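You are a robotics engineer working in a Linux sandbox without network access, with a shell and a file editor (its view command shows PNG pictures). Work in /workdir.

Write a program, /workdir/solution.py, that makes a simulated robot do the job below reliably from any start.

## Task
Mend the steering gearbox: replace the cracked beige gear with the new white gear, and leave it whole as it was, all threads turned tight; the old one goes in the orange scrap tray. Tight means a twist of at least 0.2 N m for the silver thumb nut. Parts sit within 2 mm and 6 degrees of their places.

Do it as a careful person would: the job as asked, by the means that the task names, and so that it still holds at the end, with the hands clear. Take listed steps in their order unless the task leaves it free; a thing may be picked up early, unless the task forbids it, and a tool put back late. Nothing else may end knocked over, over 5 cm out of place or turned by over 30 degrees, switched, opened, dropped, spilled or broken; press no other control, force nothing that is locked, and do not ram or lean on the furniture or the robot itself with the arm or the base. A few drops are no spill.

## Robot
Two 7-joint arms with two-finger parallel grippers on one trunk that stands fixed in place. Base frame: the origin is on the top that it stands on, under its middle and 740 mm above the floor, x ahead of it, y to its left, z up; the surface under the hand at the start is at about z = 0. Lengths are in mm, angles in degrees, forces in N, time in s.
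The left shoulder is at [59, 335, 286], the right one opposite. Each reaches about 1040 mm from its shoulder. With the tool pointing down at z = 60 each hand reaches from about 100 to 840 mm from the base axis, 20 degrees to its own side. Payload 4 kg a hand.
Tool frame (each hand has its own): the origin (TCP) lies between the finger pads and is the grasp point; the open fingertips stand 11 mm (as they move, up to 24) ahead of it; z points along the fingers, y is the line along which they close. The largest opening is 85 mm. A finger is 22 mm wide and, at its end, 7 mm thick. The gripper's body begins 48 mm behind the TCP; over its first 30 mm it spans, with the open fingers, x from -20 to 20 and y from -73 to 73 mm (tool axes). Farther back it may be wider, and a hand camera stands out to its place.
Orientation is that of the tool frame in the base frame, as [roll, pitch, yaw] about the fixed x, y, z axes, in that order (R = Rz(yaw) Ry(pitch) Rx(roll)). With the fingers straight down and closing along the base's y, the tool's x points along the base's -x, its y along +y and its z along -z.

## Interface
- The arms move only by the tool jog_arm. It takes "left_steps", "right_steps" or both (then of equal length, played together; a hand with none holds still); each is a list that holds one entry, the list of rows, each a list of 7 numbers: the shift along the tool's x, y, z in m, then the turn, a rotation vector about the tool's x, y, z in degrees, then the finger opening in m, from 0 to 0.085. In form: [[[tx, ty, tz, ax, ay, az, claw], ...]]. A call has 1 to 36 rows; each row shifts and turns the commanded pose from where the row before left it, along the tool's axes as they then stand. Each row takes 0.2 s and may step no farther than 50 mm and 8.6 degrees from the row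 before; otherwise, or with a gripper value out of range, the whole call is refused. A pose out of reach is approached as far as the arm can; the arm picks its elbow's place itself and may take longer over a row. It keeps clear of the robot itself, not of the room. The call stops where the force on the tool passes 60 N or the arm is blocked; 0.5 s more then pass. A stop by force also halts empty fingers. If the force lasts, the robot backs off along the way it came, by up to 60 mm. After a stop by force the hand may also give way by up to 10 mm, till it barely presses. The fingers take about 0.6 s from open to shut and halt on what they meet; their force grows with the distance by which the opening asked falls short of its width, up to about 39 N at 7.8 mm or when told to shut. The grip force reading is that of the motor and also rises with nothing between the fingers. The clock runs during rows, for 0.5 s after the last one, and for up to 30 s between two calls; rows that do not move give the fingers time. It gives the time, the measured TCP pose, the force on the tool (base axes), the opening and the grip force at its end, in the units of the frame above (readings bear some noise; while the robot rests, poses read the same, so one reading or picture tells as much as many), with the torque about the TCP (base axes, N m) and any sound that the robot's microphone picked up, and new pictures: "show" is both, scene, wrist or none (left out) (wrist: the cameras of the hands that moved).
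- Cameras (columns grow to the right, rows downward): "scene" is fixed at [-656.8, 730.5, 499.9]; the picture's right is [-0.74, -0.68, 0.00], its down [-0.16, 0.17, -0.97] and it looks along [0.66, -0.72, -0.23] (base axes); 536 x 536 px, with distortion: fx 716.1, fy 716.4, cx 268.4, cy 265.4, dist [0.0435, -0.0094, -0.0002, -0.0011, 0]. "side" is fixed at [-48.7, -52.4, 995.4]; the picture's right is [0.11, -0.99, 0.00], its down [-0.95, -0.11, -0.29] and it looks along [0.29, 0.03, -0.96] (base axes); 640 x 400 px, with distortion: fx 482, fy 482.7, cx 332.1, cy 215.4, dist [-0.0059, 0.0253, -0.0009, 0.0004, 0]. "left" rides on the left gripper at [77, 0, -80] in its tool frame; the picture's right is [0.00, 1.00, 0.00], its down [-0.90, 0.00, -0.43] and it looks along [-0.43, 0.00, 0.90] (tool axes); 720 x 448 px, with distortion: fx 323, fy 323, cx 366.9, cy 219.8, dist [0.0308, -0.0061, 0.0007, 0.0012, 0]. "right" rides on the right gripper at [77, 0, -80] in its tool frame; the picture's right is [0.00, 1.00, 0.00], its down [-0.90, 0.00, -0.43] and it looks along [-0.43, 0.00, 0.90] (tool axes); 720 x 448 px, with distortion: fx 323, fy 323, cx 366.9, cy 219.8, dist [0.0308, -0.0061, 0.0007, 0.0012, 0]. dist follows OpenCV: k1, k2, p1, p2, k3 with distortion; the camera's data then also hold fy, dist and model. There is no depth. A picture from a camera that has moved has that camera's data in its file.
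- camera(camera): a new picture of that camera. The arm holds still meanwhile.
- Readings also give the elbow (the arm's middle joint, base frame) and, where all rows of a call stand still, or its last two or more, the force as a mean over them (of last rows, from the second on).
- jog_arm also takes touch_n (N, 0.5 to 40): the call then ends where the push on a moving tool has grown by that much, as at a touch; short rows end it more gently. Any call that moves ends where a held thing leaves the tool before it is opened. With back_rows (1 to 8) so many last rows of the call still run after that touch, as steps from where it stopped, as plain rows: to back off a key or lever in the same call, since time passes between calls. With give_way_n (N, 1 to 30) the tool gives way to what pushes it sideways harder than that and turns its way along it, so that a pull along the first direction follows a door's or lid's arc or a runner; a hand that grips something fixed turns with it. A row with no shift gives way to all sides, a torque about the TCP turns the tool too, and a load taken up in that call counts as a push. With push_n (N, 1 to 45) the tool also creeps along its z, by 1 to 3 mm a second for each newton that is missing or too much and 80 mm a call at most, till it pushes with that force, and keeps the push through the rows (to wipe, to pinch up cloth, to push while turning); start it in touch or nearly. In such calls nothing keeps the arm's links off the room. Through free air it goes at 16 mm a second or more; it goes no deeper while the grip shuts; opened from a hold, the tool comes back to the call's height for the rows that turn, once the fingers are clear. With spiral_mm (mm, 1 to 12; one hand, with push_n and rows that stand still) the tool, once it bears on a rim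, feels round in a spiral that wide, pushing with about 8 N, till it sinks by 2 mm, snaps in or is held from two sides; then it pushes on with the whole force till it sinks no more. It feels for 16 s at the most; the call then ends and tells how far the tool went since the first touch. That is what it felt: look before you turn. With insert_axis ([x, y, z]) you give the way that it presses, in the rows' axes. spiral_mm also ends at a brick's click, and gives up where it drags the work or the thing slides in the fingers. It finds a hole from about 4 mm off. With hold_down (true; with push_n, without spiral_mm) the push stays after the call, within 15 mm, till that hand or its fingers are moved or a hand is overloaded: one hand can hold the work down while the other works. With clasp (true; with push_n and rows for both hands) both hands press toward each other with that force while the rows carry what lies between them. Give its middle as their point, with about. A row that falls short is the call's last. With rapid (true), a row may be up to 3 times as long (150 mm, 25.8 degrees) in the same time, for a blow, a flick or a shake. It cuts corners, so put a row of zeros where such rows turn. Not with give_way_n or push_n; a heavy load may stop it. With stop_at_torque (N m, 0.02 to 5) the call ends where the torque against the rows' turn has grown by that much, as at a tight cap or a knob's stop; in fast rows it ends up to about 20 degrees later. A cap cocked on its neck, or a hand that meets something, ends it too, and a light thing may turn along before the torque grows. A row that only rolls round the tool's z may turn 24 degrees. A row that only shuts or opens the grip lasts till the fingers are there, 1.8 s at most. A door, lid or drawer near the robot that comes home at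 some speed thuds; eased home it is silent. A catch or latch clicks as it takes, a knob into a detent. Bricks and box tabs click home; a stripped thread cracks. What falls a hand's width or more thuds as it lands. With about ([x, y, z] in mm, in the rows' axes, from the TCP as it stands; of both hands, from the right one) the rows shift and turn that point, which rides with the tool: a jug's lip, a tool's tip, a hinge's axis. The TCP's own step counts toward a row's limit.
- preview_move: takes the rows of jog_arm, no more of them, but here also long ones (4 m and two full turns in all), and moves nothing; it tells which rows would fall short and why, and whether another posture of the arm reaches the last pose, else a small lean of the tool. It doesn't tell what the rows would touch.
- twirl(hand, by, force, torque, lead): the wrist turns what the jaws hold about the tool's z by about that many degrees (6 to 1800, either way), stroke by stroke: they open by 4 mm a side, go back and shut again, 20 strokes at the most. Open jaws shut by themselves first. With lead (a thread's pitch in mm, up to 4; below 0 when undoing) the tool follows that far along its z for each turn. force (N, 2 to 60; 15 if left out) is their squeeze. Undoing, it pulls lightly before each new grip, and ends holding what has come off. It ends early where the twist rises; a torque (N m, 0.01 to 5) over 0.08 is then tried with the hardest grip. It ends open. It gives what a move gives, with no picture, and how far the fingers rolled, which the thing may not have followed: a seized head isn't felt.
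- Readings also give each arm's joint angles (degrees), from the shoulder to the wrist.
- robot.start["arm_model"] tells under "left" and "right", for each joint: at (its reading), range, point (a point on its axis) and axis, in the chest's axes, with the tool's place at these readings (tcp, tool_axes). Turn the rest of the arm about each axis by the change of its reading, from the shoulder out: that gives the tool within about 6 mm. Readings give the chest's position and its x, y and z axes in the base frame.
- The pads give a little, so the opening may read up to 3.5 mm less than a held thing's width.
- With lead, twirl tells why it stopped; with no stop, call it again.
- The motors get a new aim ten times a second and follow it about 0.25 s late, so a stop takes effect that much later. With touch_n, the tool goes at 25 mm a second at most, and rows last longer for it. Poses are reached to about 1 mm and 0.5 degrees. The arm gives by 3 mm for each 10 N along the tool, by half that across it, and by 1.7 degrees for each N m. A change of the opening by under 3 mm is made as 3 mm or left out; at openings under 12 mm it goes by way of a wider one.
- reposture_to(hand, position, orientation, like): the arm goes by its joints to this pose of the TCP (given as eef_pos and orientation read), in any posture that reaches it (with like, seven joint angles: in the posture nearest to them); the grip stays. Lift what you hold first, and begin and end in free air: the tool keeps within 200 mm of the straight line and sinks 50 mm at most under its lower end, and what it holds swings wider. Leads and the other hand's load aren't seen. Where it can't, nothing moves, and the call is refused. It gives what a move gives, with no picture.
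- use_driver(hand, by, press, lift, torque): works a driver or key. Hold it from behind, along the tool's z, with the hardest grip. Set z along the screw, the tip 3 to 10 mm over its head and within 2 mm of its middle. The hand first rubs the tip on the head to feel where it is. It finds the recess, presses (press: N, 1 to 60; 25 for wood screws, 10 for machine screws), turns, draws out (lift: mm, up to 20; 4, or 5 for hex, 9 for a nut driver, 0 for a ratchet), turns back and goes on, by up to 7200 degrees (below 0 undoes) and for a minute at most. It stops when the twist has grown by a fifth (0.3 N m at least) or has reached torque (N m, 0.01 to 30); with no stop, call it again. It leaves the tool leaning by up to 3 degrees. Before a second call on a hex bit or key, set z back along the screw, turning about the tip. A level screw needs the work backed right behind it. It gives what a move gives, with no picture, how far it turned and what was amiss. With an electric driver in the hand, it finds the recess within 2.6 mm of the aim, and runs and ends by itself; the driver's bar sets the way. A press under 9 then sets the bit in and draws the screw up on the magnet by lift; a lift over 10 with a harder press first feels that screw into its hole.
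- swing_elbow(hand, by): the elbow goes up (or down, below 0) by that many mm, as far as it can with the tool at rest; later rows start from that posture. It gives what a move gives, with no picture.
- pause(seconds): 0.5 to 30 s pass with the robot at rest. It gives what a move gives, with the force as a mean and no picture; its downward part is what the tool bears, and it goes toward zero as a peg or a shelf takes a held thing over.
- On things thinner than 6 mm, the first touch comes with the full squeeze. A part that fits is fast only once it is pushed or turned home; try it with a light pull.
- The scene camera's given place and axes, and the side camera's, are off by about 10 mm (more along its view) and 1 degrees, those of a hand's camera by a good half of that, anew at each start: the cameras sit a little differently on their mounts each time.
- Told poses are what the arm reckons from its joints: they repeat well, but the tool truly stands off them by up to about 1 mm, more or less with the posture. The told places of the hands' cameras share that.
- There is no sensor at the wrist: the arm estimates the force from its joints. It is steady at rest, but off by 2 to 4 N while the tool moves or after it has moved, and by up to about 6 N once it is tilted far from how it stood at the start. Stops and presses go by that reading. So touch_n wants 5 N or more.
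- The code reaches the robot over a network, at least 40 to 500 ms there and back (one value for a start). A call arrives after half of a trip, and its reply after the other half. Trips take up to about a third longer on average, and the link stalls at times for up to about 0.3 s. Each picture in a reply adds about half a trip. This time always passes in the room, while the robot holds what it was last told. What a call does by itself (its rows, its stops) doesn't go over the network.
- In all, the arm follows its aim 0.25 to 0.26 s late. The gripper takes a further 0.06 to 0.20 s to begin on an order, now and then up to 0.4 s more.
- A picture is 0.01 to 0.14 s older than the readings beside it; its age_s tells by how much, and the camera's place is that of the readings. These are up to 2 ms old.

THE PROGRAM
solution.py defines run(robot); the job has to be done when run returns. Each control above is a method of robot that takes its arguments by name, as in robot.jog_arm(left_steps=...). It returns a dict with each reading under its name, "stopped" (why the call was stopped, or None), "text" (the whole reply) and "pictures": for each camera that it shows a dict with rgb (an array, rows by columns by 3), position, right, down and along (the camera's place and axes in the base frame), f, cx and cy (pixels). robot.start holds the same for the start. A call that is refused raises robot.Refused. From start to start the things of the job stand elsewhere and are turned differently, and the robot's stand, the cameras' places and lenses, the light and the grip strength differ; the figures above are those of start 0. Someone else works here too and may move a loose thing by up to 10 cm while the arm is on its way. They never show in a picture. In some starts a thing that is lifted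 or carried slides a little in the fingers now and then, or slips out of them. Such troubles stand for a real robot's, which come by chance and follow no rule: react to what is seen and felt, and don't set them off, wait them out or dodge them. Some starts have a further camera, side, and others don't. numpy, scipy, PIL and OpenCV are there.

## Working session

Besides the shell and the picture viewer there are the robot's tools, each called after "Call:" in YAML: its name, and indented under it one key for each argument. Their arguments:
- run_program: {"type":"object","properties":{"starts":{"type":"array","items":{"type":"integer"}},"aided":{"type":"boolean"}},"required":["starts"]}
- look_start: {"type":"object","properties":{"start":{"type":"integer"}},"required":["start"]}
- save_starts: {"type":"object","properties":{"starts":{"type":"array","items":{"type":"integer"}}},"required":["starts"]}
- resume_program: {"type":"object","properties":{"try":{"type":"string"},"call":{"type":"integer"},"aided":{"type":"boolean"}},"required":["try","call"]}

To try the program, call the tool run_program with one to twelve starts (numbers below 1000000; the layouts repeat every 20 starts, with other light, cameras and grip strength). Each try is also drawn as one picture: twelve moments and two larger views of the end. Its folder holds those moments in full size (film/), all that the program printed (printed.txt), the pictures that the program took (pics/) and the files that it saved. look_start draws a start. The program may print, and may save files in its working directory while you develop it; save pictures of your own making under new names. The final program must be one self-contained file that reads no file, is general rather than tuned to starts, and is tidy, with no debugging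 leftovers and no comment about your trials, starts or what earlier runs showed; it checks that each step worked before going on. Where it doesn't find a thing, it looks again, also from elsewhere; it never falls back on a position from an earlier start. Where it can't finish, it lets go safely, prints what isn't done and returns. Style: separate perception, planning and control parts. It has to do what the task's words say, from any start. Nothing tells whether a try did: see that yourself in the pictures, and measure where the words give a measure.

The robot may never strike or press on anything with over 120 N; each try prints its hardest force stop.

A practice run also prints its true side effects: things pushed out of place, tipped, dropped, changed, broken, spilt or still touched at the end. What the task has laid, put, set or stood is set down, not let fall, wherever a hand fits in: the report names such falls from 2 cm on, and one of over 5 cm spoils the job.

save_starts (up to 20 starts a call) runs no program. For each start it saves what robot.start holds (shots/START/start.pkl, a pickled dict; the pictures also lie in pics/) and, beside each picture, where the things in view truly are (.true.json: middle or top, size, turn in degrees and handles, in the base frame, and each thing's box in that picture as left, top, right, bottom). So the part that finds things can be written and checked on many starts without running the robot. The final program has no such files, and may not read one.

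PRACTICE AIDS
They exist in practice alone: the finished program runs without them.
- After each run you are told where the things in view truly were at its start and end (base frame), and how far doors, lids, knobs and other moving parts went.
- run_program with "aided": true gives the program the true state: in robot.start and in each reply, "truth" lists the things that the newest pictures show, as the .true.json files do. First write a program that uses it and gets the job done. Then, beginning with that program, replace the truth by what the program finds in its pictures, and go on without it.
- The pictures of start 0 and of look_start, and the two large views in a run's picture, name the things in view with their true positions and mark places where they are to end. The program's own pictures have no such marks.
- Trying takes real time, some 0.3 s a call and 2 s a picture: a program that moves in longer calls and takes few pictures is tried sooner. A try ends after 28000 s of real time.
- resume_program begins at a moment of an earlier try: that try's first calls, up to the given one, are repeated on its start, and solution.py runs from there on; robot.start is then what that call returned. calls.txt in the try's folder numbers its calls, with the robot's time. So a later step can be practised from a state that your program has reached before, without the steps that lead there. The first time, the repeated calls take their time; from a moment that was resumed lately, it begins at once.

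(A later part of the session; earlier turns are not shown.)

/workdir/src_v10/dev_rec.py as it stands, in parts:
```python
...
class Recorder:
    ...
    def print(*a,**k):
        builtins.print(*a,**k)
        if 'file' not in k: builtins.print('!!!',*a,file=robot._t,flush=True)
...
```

Call:
run_program:
  starts: [243,253,263,273,236,238,246,248,237,241,244,251]
  aided: false

```text
start 243: the program ran to its end; ended at 1445 s after 789 calls; force stops 0; side effects: none; picture: runs/036_start243/film.png
truly, at the start (base frame, mm): new white gear middle [256.0, 215.0, 10.0], turned -92.0 degrees; blue middle gear middle [150.0, 133.0, 76.0], turned -90.0 degrees; red output gear middle [150.0, 96.0, 93.0], turned -90.0 degrees; silver bridge plate middle [150.0, 135.0, 96.0], turned -90.0 degrees; silver thumb nut middle [118.0, 212.0, 108.0], turned -90.0 degrees; silver thumb nut middle [182.0, 212.0, 108.0], turned -90.0 degrees; silver thumb nut middle [150.0, 56.0, 108.0], turned -90.0 degrees; cracked beige gear middle [150.0, 171.0, 66.0], turned -90.0 degrees; scrap top [150.0, -140.0, 4.0], turned -90.0 degrees; gearbox leaflet middle [471.0, 113.0, 133.0], turned -90.0 degrees; motor pinion middle [150.0, 208.0, 61.0], turned to 0.0 degrees (shut 0.0, open 360.0); orange scrap tray middle [150.0, -140.0, 15.0], turned -90.0 degrees
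truly, at the end (base frame, mm): new white gear middle [150.0, 171.0, 66.0], turned 21.0 degrees; blue middle gear middle [150.0, 133.0, 76.0], turned -96.0 degrees; red output gear middle [150.0, 96.0, 93.0], turned -74.0 degrees; silver bridge plate middle [150.0, 136.0, 96.0], turned -90.0 degrees; silver thumb nut middle [118.0, 212.0, 108.0], turned -2.0 degrees; silver thumb nut middle [182.0, 212.0, 108.0], turned 49.0 degrees; silver thumb nut middle [150.0, 56.0, 108.0], turned 47.0 degrees; cracked beige gear middle [149.0, -141.0, 14.0], turned -75.0 degrees; scrap top [150.0, -140.0, 4.0], turned -90.0 degrees
truly, parts that move: motor pinion turns from 0 (shut) to 360 (open) degrees: 0 at the start, 0 to 0 on the way, 0 at the end
Trying to take off the second nut: the right hand stopped in row 4 (right hand): the held thing left the tool; the commanded pose is now the measured one
The gearbox is mended.

start 253: the program ran to its end; ended at 1609 s after 810 calls; force stops 0; side effects: none; picture: runs/036_start253/film.png
truly, at the start (base frame, mm): new white gear middle [16.0, 150.0, 10.0], turned -150.0 degrees; blue middle gear middle [150.0, 133.0, 76.0], turned -90.0 degrees; red output gear middle [150.0, 96.0, 93.0], turned -90.0 degrees; silver bridge plate middle [150.0, 135.0, 96.0], turned -90.0 degrees; silver thumb nut middle [118.0, 212.0, 108.0], turned -90.0 degrees; silver thumb nut middle [182.0, 212.0, 108.0], turned -90.0 degrees; silver thumb nut middle [150.0, 56.0, 108.0], turned -90.0 degrees; cracked beige gear middle [150.0, 171.0, 66.0], turned -90.0 degrees; scrap top [150.0, -140.0, 4.0], turned -90.0 degrees; gearbox leaflet middle [469.0, 122.0, 133.0], turned -103.0 degrees; motor pinion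 middle [150.0, 208.0, 61.0], turned to 0.0 degrees (shut 0.0, open 360.0); orange scrap tray middle [150.0, -140.0, 15.0], turned -90.0 degrees
truly, at the end (base frame, mm): new white gear middle [150.0, 171.0, 66.0], turned -131.0 degrees; blue middle gear middle [150.0, 134.0, 76.0], turned -101.0 degrees; red output gear middle [150.0, 96.0, 93.0], turned -85.0 degrees; silver bridge plate middle [150.0, 135.0, 96.0], turned -90.0 degrees; silver thumb nut middle [118.0, 212.0, 108.0], turned -11.0 degrees; silver thumb nut middle [182.0, 212.0, 108.0], turned 13.0 degrees; silver thumb nut middle [150.0, 56.0, 108.0], turned 120.0 degrees; cracked beige gear middle [150.0, -141.0, 14.0], turned -87.0 degrees; scrap top [150.0, -140.0, 4.0], turned -90.0 degrees
truly, parts that move: motor pinion turns from 0 (shut) to 360 (open) degrees: 0 at the start, 0 to 0 on the way, 0 at the end
Trying to screw the first nut tight: the fingers shut to 0.0 mm, not 24.6
The gearbox is mended.

start 263: the program ran to its end; ended at 1391 s after 783 calls; force stops 0; side effects: none; picture: runs/036_start263/film.png
truly, at the start (base frame, mm): new white gear middle [256.0, 215.0, 10.0], turned -92.0 degrees; blue middle gear middle [150.0, 133.0, 76.0], turned -90.0 degrees; red output gear middle [150.0, 96.0, 93.0], turned -90.0 degrees; silver bridge plate middle [150.0, 135.0, 96.0], turned -90.0 degrees; silver thumb nut middle [118.0, 212.0, 108.0], turned -90.0 degrees; silver thumb nut middle [182.0, 212.0, 108.0], turned -90.0 degrees; silver thumb nut middle [150.0, 56.0, 108.0], turned -90.0 degrees; cracked beige gear middle [150.0, 171.0, 66.0], turned -90.0 degrees; scrap top [150.0, -140.0, 4.0], turned -90.0 degrees; gearbox leaflet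 middle [471.0, 113.0, 133.0], turned -90.0 degrees
truly, at the end (base frame, mm): new white gear middle [150.0, 170.0, 66.0], turned 21.0 degrees; blue middle gear middle [150.0, 133.0, 76.0], turned 15.0 degrees; red output gear middle [150.0, 96.0, 93.0], turned -79.0 degrees; silver bridge plate middle [151.0, 135.0, 96.0], turned -90.0 degrees; silver thumb nut middle [118.0, 212.0, 108.0], turned 1.0 degrees; silver thumb nut middle [182.0, 212.0, 108.0], turned 14.0 degrees; silver thumb nut middle [150.0, 56.0, 108.0], turned 146.0 degrees; cracked beige gear middle [150.0, -139.0, 14.0], turned -17.0 degrees; scrap top [150.0, -140.0, 4.0], turned -90.0 degrees
truly, parts that move: motor pinion turns from 0 (shut) to 360 (open) degrees: 0 at the start, 0 to 0 on the way, 0 at the end
The gearbox is mended.

start 273: the program ran to its end; ended at 1428 s after 783 calls; force stops 0; side effects: none; picture: runs/036_start273/film.png
truly, at the start (base frame, mm): new white gear middle [16.0, 150.0, 10.0], turned -150.0 degrees; blue middle gear middle [150.0, 133.0, 76.0], turned -90.0 degrees; red output gear middle [150.0, 96.0, 93.0], turned -90.0 degrees; silver bridge plate middle [150.0, 135.0, 96.0], turned -90.0 degrees; silver thumb nut middle [118.0, 212.0, 108.0], turned -90.0 degrees; silver thumb nut middle [182.0, 212.0, 108.0], turned -90.0 degrees; silver thumb nut middle [150.0, 56.0, 108.0], turned -90.0 degrees; cracked beige gear middle [150.0, 171.0, 66.0], turned -90.0 degrees; scrap top [150.0, -140.0, 4.0], turned -90.0 degrees; gearbox leaflet middle [469.0, 122.0, 133.0], turned -103.0 degrees; motor pinion middle [150.0, 208.0, 61.0], turned to 0.0 degrees (shut 0.0, open 360.0); orange scrap tray middle [150.0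, -140.0, 15.0], turned -90.0 degrees
truly, at the end (base frame, mm): new white gear middle [150.0, 171.0, 66.0], turned -75.0 degrees; blue middle gear middle [150.0, 133.0, 76.0], turned -97.0 degrees; red output gear middle [150.0, 96.0, 93.0], turned -87.0 degrees; silver bridge plate middle [150.0, 135.0, 96.0], turned -90.0 degrees; silver thumb nut middle [118.0, 212.0, 108.0], turned -5.0 degrees; silver thumb nut middle [182.0, 212.0, 108.0], turned 34.0 degrees; silver thumb nut middle [150.0, 56.0, 108.0], turned 135.0 degrees; cracked beige gear middle [149.0, -141.0, 14.0], turned -75.0 degrees; scrap top [150.0, -140.0, 4.0], turned -90.0 degrees
truly, parts that move: motor pinion turns from 0 (shut) to 360 (open) degrees: 0 at the start, 0 to 0 on the way, 0 at the end
The gearbox is mended.

start 236: the program ran to its end; ended at 1251 s after 548 calls; force stops 0; side effects: none; picture: runs/036_start236/film.png
truly, at the start (base frame, mm): new white gear middle [94.0, 158.0, 10.0], turned 11.0 degrees; blue middle gear middle [200.0, -17.0, 76.0], turned -90.0 degrees; red output gear middle [200.0, -54.0, 93.0], turned -90.0 degrees; silver bridge plate middle [200.0, -15.0, 96.0], turned -90.0 degrees; silver thumb nut middle [168.0, 62.0, 108.0], turned -90.0 degrees; silver thumb nut middle [232.0, 62.0, 108.0], turned -90.0 degrees; silver thumb nut middle [200.0, -94.0, 108.0], turned -90.0 degrees; cracked beige gear middle [200.0, 21.0, 66.0], turned -90.0 degrees; scrap top [200.0, -290.0, 4.0], turned -90.0 degrees; gearbox leaflet middle [498.0, 124.0, 133.0], turned -84.0 degrees; motor pinion middle [200.0, 58.0, 61.0], turned to 0.0 degrees (shut 0.0, open 360.0); blue filament spool middle [540.0, -530.0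, 28.0], turned 180.0 degrees; orange scrap tray middle [200.0, -290.0, 15.0], turned -90.0 degrees
truly, at the end (base frame, mm): new white gear middle [200.0, 21.0, 66.0], turned 118.0 degrees; blue middle gear middle [200.0, -17.0, 76.0], turned -94.0 degrees; red output gear middle [200.0, -54.0, 93.0], turned -131.0 degrees; silver bridge plate middle [200.0, -15.0, 96.0], turned -90.0 degrees; silver thumb nut middle [168.0, 62.0, 108.0], turned 91.0 degrees; silver thumb nut middle [232.0, 62.0, 108.0], turned 67.0 degrees; silver thumb nut middle [200.0, -94.0, 108.0], turned 124.0 degrees; cracked beige gear middle [197.0, -288.0, 14.0], turned -53.0 degrees; scrap top [200.0, -290.0, 4.0], turned -90.0 degrees
truly, parts that move: motor pinion turns from 0 (shut) to 360 (open) degrees: 0 at the start, 0 to 0 on the way, 0 at the end
Trying to take off the red gear: the right hand stopped in row 12 (right hand): the held thing left the tool; the commanded pose is now the measured one
The gearbox is mended.

start 238: the program ran to its end; ended at 1282 s after 608 calls; force stops 0; side effects: none; picture: runs/036_start238/film.png
truly, at the start (base frame, mm): new white gear middle [264.0, -80.0, 10.0], turned 173.0 degrees; blue middle gear middle [300.0, -317.0, 76.0], turned -90.0 degrees; red output gear middle [300.0, -354.0, 93.0], turned -90.0 degrees; silver bridge plate middle [300.0, -315.0, 96.0], turned -90.0 degrees; silver thumb nut middle [268.0, -238.0, 108.0], turned -90.0 degrees; silver thumb nut middle [332.0, -238.0, 108.0], turned -90.0 degrees; silver thumb nut middle [300.0, -394.0, 108.0], turned -90.0 degrees; cracked beige gear middle [300.0, -279.0, 66.0], turned -90.0 degrees; scrap top [300.0, -590.0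, 4.0], turned -90.0 degrees; gearbox leaflet middle [580.0, -326.0, 133.0], turned -107.0 degrees; motor pinion middle [300.0, -242.0, 61.0], turned to 0.0 degrees (shut 0.0, open 360.0); orange scrap tray middle [300.0, -590.0, 15.0], turned -90.0 degrees
truly, at the end (base frame, mm): new white gear middle [300.0, -280.0, 66.0], turned -145.0 degrees; blue middle gear middle [300.0, -317.0, 76.0], turned -95.0 degrees; red output gear middle [300.0, -354.0, 93.0], turned -74.0 degrees; silver bridge plate middle [300.0, -315.0, 96.0], turned -90.0 degrees; silver thumb nut middle [268.0, -238.0, 108.0], turned 114.0 degrees; silver thumb nut middle [332.0, -238.0, 108.0], turned 82.0 degrees; silver thumb nut middle [300.0, -394.0, 108.0], turned 144.0 degrees; cracked beige gear middle [300.0, -591.0, 14.0], turned -126.0 degrees; scrap top [300.0, -590.0, 4.0], turned -90.0 degrees
truly, parts that move: motor pinion turns from 0 (shut) to 360 (open) degrees: 0 at the start, 0 to 0 on the way, 0 at the end
Trying to fit the bridge: the fingers shut to 0.0 mm, not 28.1
The gearbox is mended.

start 246: the program ran to its end; ended at 1390 s after 642 calls; force stops 0; side effects: none; picture: runs/036_start246/film.png
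truly, at the start (base frame, mm): new white gear middle [246.0, 119.0, 10.0], turned 60.0 degrees; blue middle gear middle [150.0, 83.0, 76.0], turned -90.0 degrees; red output gear middle [150.0, 46.0, 93.0], turned -90.0 degrees; silver bridge plate middle [150.0, 85.0, 96.0], turned -90.0 degrees; silver thumb nut middle [118.0, 162.0, 108.0], turned -90.0 degrees; silver thumb nut middle [182.0, 162.0, 108.0], turned -90.0 degrees; silver thumb nut middle [150.0, 6.0, 108.0], turned -90.0 degrees; cracked beige gear middle [150.0, 121.0, 66.0], turned -90.0 degrees; scrap top [150.0, -190.0, 4.0], turned -90.0 degrees; gearbox leaflet middle [461.0, 39.0, 133.0], turned -74.0 degrees; motor pinion middle [150.0, 158.0, 61.0], turned to 0.0 degrees (shut 0.0, open 360.0)
truly, at the end (base frame, mm): new white gear middle [150.0, 120.0, 66.0], turned -20.0 degrees; blue middle gear middle [150.0, 83.0, 76.0], turned -78.0 degrees; red output gear middle [150.0, 46.0, 93.0], turned -108.0 degrees; silver bridge plate middle [150.0, 85.0, 96.0], turned -90.0 degrees; silver thumb nut middle [118.0, 162.0, 108.0], turned 58.0 degrees; silver thumb nut middle [182.0, 162.0, 108.0], turned 131.0 degrees; silver thumb nut middle [150.0, 6.0, 108.0], turned 71.0 degrees; cracked beige gear middle [149.0, -191.0, 14.0], turned -105.0 degrees; scrap top [150.0, -190.0, 4.0], turned -90.0 degrees
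truly, parts that move: motor pinion turns from 0 (shut) to 360 (open) degrees: 0 at the start, 0 to 0 on the way, 0 at the end
Trying to take off the bridge: the right hand stopped in row 7 (right hand): the held thing left the tool; the commanded pose is now the measured one
Trying to take off the blue gear: the right hand stopped in row 4 (right hand): the held thing left the tool; the commanded pose is now the measured one
Trying to fit the bridge: the right hand stopped in row 5 (right hand): the held thing left the tool; the commanded pose is now the measured one
The gearbox is mended.

start 248: the program ran to its end; ended at 1391 s after 772 calls; force stops 0; side effects: none; picture: runs/036_start248/film.png
truly, at the start (base frame, mm): new white gear middle [280.0, 64.0, 10.0], turned -45.0 degrees; blue middle gear middle [150.0, 133.0, 76.0], turned -90.0 degrees; red output gear middle [150.0, 96.0, 93.0], turned -90.0 degrees; silver bridge plate middle [150.0, 135.0, 96.0], turned -90.0 degrees; silver thumb nut middle [118.0, 212.0, 108.0], turned -90.0 degrees; silver thumb nut middle [182.0, 212.0, 108.0], turned -90.0 degrees; silver thumb nut middle [150.0, 56.0, 108.0], turned -90.0 degrees; cracked beige gear middle [150.0, 171.0, 66.0], turned -90.0 degrees; scrap top [150.0, -140.0, 4.0], turned -90.0 degrees; gearbox leaflet middle [474.0, 59.0, 133.0], turned -84.0 degrees; motor pinion middle [150.0, 208.0, 61.0], turned to 0.0 degrees (shut 0.0, open 360.0)
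truly, at the end (base frame, mm): new white gear middle [150.0, 171.0, 66.0], turned -6.0 degrees; blue middle gear middle [150.0, 133.0, 76.0], turned -167.0 degrees; red output gear middle [150.0, 96.0, 93.0], turned -72.0 degrees; silver bridge plate middle [150.0, 135.0, 96.0], turned -90.0 degrees; silver thumb nut middle [118.0, 212.0, 108.0], turned -28.0 degrees; silver thumb nut middle [182.0, 212.0, 108.0], turned -121.0 degrees; silver thumb nut middle [150.0, 56.0, 108.0], turned 158.0 degrees; cracked beige gear middle [150.0, -139.0, 14.0], turned -117.0 degrees; scrap top [150.0, -140.0, 4.0], turned -90.0 degrees
truly, parts that move: motor pinion turns from 0 (shut) to 360 (open) degrees: 0 at the start, 0 to 0 on the way, 0 at the end
The gearbox is mended.

start 237: the program ran to its end; ended at 1341 s after 653 calls; force stops 0; side effects: none; picture: runs/036_start237/film.png
truly, at the start (base frame, mm): new white gear middle [247.0, 185.0, 10.0], turned 88.0 degrees; blue middle gear middle [200.0, -17.0, 76.0], turned -90.0 degrees; red output gear middle [200.0, -54.0, 93.0], turned -90.0 degrees; silver bridge plate middle [200.0, -15.0, 96.0], turned -90.0 degrees; silver thumb nut middle [168.0, 62.0, 108.0], turned -90.0 degrees; silver thumb nut middle [232.0, 62.0, 108.0], turned -90.0 degrees; silver thumb nut middle [200.0, -94.0, 108.0], turned -90.0 degrees; cracked beige gear middle [200.0, 21.0, 66.0], turned -90.0 degrees; scrap top [200.0, -290.0, 4.0], turned -90.0 degrees; gearbox leaflet middle [471.0, -108.0, 133.0], turned -77.0 degrees; motor pinion middle [200.0, 58.0, 61.0], turned to 0.0 degrees (shut 0.0, open 360.0); orange scrap tray middle [200.0, -290.0, 15.0], turned -90.0 degrees
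truly, at the end (base frame, mm): new white gear middle [200.0, 21.0, 66.0], turned 151.0 degrees; blue middle gear middle [200.0, -17.0, 76.0], turned -79.0 degrees; red output gear middle [200.0, -54.0, 93.0], turned -108.0 degrees; silver bridge plate middle [200.0, -15.0, 96.0], turned -90.0 degrees; silver thumb nut middle [168.0, 62.0, 108.0], turned 7.0 degrees; silver thumb nut middle [232.0, 62.0, 108.0], turned 43.0 degrees; silver thumb nut middle [200.0, -94.0, 108.0], turned 123.0 degrees; cracked beige gear middle [199.0, -289.0, 14.0], turned -53.0 degrees; scrap top [200.0, -290.0, 4.0], turned -90.0 degrees
truly, parts that move: motor pinion turns from 0 (shut) to 360 (open) degrees: 0 at the start, -23.2 to 0 on the way, -18.5 at the end
Trying to take off the bridge: the right hand stopped in row 7 (right hand): the held thing left the tool; the commanded pose is now the measured one
Trying to take off the bridge: the bridge has fallen onto its seat
Trying to fit the red gear: the red gear stops 8 mm short of its seat
The gearbox is mended.

start 241: the program ran to its end; ended at 1379 s after 626 calls; force stops 0; side effects: none; picture: runs/036_start241/film.png
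truly, at the start (base frame, mm): new white gear middle [174.0, 288.0, 10.0], turned -167.0 degrees; blue middle gear middle [300.0, 283.0, 76.0], turned -90.0 degrees; red output gear middle [300.0, 246.0, 93.0], turned -90.0 degrees; silver bridge plate middle [300.0, 285.0, 96.0], turned -90.0 degrees; silver thumb nut middle [268.0, 362.0, 108.0], turned -90.0 degrees; silver thumb nut middle [332.0, 362.0, 108.0], turned -90.0 degrees; silver thumb nut middle [300.0, 206.0, 108.0], turned -90.0 degrees; cracked beige gear middle [300.0, 321.0, 66.0], turned -90.0 degrees; scrap top [300.0, 10.0, 4.0], turned -90.0 degrees; motor pinion middle [300.0, 358.0, 61.0], turned to 0.0 degrees (shut 0.0, open 360.0); orange scrap tray middle [300.0, 10.0, 15.0], turned -90.0 degrees; gearbox leaflet middle [544.0, 190.0, 133.0], turned -95.0 degrees
truly, at the end (base frame, mm): new white gear middle [300.0, 321.0, 66.0], turned -145.0 degrees; blue middle gear middle [300.0, 284.0, 76.0], turned -81.0 degrees; red output gear middle [300.0, 246.0, 93.0], turned -162.0 degrees; silver bridge plate middle [301.0, 284.0, 96.0], turned -90.0 degrees; silver thumb nut middle [268.0, 362.0, 108.0], turned 52.0 degrees; silver thumb nut middle [332.0, 362.0, 108.0], turned 117.0 degrees; silver thumb nut middle [300.0, 206.0, 108.0], turned 133.0 degrees; cracked beige gear middle [300.0, 8.0, 14.0], turned -125.0 degrees; scrap top [300.0, 10.0, 4.0], turned -90.0 degrees
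truly, parts that move: motor pinion turns from 0 (shut) to 360 (open) degrees: 0 at the start, 0 to 0 on the way, 0 at the end
Trying to fit the red gear: the fingers shut to 0.0 mm, not 16.1
The gearbox is mended.

start 244: the program ran to its end; ended at 1389 s after 661 calls; force stops 0; side effects: none; picture: runs/036_start244/film.png
truly, at the start (base frame, mm): new white gear middle [185.0, -172.0, 10.0], turned -178.0 degrees; blue middle gear middle [300.0, -317.0, 76.0], turned -90.0 degrees; red output gear middle [300.0, -354.0, 93.0], turned -90.0 degrees; silver bridge plate middle [300.0, -315.0, 96.0], turned -90.0 degrees; silver thumb nut middle [268.0, -238.0, 108.0], turned -90.0 degrees; silver thumb nut middle [332.0, -238.0, 108.0], turned -90.0 degrees; silver thumb nut middle [300.0, -394.0, 108.0], turned -90.0 degrees; cracked beige gear middle [300.0, -279.0, 66.0], turned -90.0 degrees; scrap top [300.0, -590.0, 4.0], turned -90.0 degrees; orange scrap tray middle [300.0, -590.0, 15.0], turned -90.0 degrees; gearbox leaflet middle [516.0, -208.0, 133.0], turned -84.0 degrees; motor pinion middle [300.0, -242.0, 61.0], turned to 0.0 degrees (shut 0.0, open 360.0)
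truly, at the end (base frame, mm): new white gear middle [300.0, -280.0, 66.0], turned 76.0 degrees; blue middle gear middle [300.0, -317.0, 76.0], turned -174.0 degrees; red output gear middle [300.0, -354.0, 93.0], turned -68.0 degrees; silver bridge plate middle [300.0, -316.0, 96.0], turned -90.0 degrees; silver thumb nut middle [268.0, -238.0, 108.0], turned 90.0 degrees; silver thumb nut middle [332.0, -238.0, 108.0], turned 110.0 degrees; silver thumb nut middle [300.0, -394.0, 108.0], turned 138.0 degrees; cracked beige gear middle [299.0, -592.0, 14.0], turned -112.0 degrees; scrap top [300.0, -590.0, 4.0], turned -90.0 degrees
truly, parts that move: motor pinion turns from 0 (shut) to 360 (open) degrees: 0 at the start, 0 to 0 on the way, 0 at the end
Trying to screw the second nut tight: the right hand stopped in row 6 (right hand): the held thing left the tool; the commanded pose is now the measured one
Trying to screw the second nut tight: the right hand stopped in row 10 (right hand): the held thing left the tool; the commanded pose is now the measured one
The gearbox is mended.

start 251: the program ran to its end; ended at 1480 s after 706 calls; force stops 0; side effects: none; picture: runs/036_start251/film.png
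truly, at the start (base frame, mm): new white gear middle [-2.0, 232.0, 10.0], turned -89.0 degrees; blue middle gear middle [150.0, 33.0, 76.0], turned -90.0 degrees; red output gear middle [150.0, -4.0, 93.0], turned -90.0 degrees; silver bridge plate middle [150.0, 35.0, 96.0], turned -90.0 degrees; silver thumb nut middle [118.0, 112.0, 108.0], turned -90.0 degrees; silver thumb nut middle [182.0, 112.0, 108.0], turned -90.0 degrees; silver thumb nut middle [150.0, -44.0, 108.0], turned -90.0 degrees; cracked beige gear middle [150.0, 71.0, 66.0], turned -90.0 degrees; scrap top [116.0, -136.0, 4.0], turned -31.0 degrees; gearbox leaflet middle [421.0, 120.0, 133.0], turned -94.0 degrees; motor pinion middle [150.0, 108.0, 61.0], turned to 0.0 degrees (shut 0.0, open 360.0)
truly, at the end (base frame, mm): new white gear middle [150.0, 71.0, 66.0], turned 159.0 degrees; blue middle gear middle [150.0, 33.0, 76.0], turned -113.0 degrees; red output gear middle [150.0, -4.0, 93.0], turned -52.0 degrees; silver bridge plate middle [150.0, 35.0, 96.0], turned -90.0 degrees; silver thumb nut middle [118.0, 112.0, 108.0], turned 55.0 degrees; silver thumb nut middle [182.0, 112.0, 108.0], turned 68.0 degrees; silver thumb nut middle [150.0, -44.0, 108.0], turned 130.0 degrees; cracked beige gear middle [116.0, -135.0, 14.0], turned -113.0 degrees; scrap top [116.0, -136.0, 4.0], turned -31.0 degrees
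truly, parts that move: motor pinion turns from 0 (shut) to 360 (open) degrees: 0 at the start, 0 to 0 on the way, 0 at the end
Trying to take off the bridge: the left hand stopped in row 4 (left hand): the held thing left the tool; the commanded pose is now the measured one
Trying to fit the bridge: the bridge has left the fingers
Trying to fit the bridge: the bridge stops 2 mm short of its seat
The gearbox is mended.
```

```bash
cd /workdir && md5sum solution.py /tmp/t/final_v10.py && wc -l solution.py && python3 -c "import ast;ast.parse(open('solution.py').read());print('ok')" && grep -nE "open\(|pickle|truth|imwrite|\.save\(|np\.load|start ?[0-9]+|trial" solution.py; ls runs | tail -14
```

```text
ed0cdde63ff3576368c53eb9b0ef455b  solution.py
ed0cdde63ff3576368c53eb9b0ef455b  /tmp/t/final_v10.py
2412 solution.py
ok
035_start243
035_start253
036_start236
036_start237
036_start238
036_start241
036_start243
036_start244
036_start246
036_start248
036_start251
036_start253
036_start263
036_start273
```

```bash
cd /workdir && ls runs/036_start237 runs/036_start251 && cat runs/036_start237/printed.txt
```

```text
runs/036_start237:
calls.txt
film
film.png
pics
printed.txt
solution.py

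runs/036_start251:
calls.txt
film
film.png
pics
printed.txt
solution.py
Trying to take off the bridge: the right hand stopped in row 7 (right hand): the held thing left the tool; the commanded pose is now the measured one
Trying to take off the bridge: the bridge has fallen onto its seat
Trying to fit the red gear: the red gear stops 8 mm short of its seat
The gearbox is mended.
```

View /workdir/runs/036_start237/film.png

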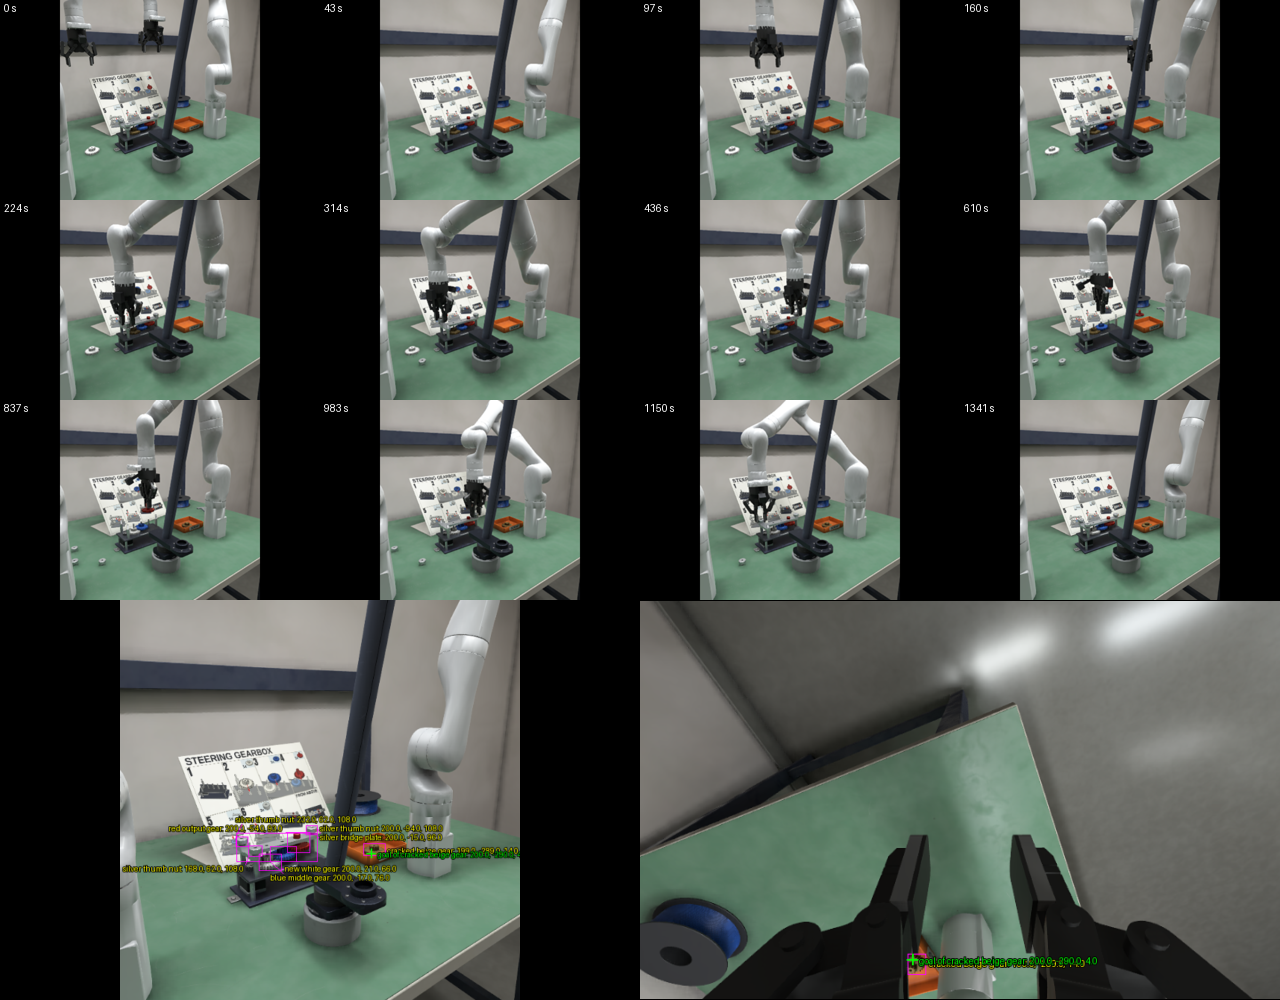

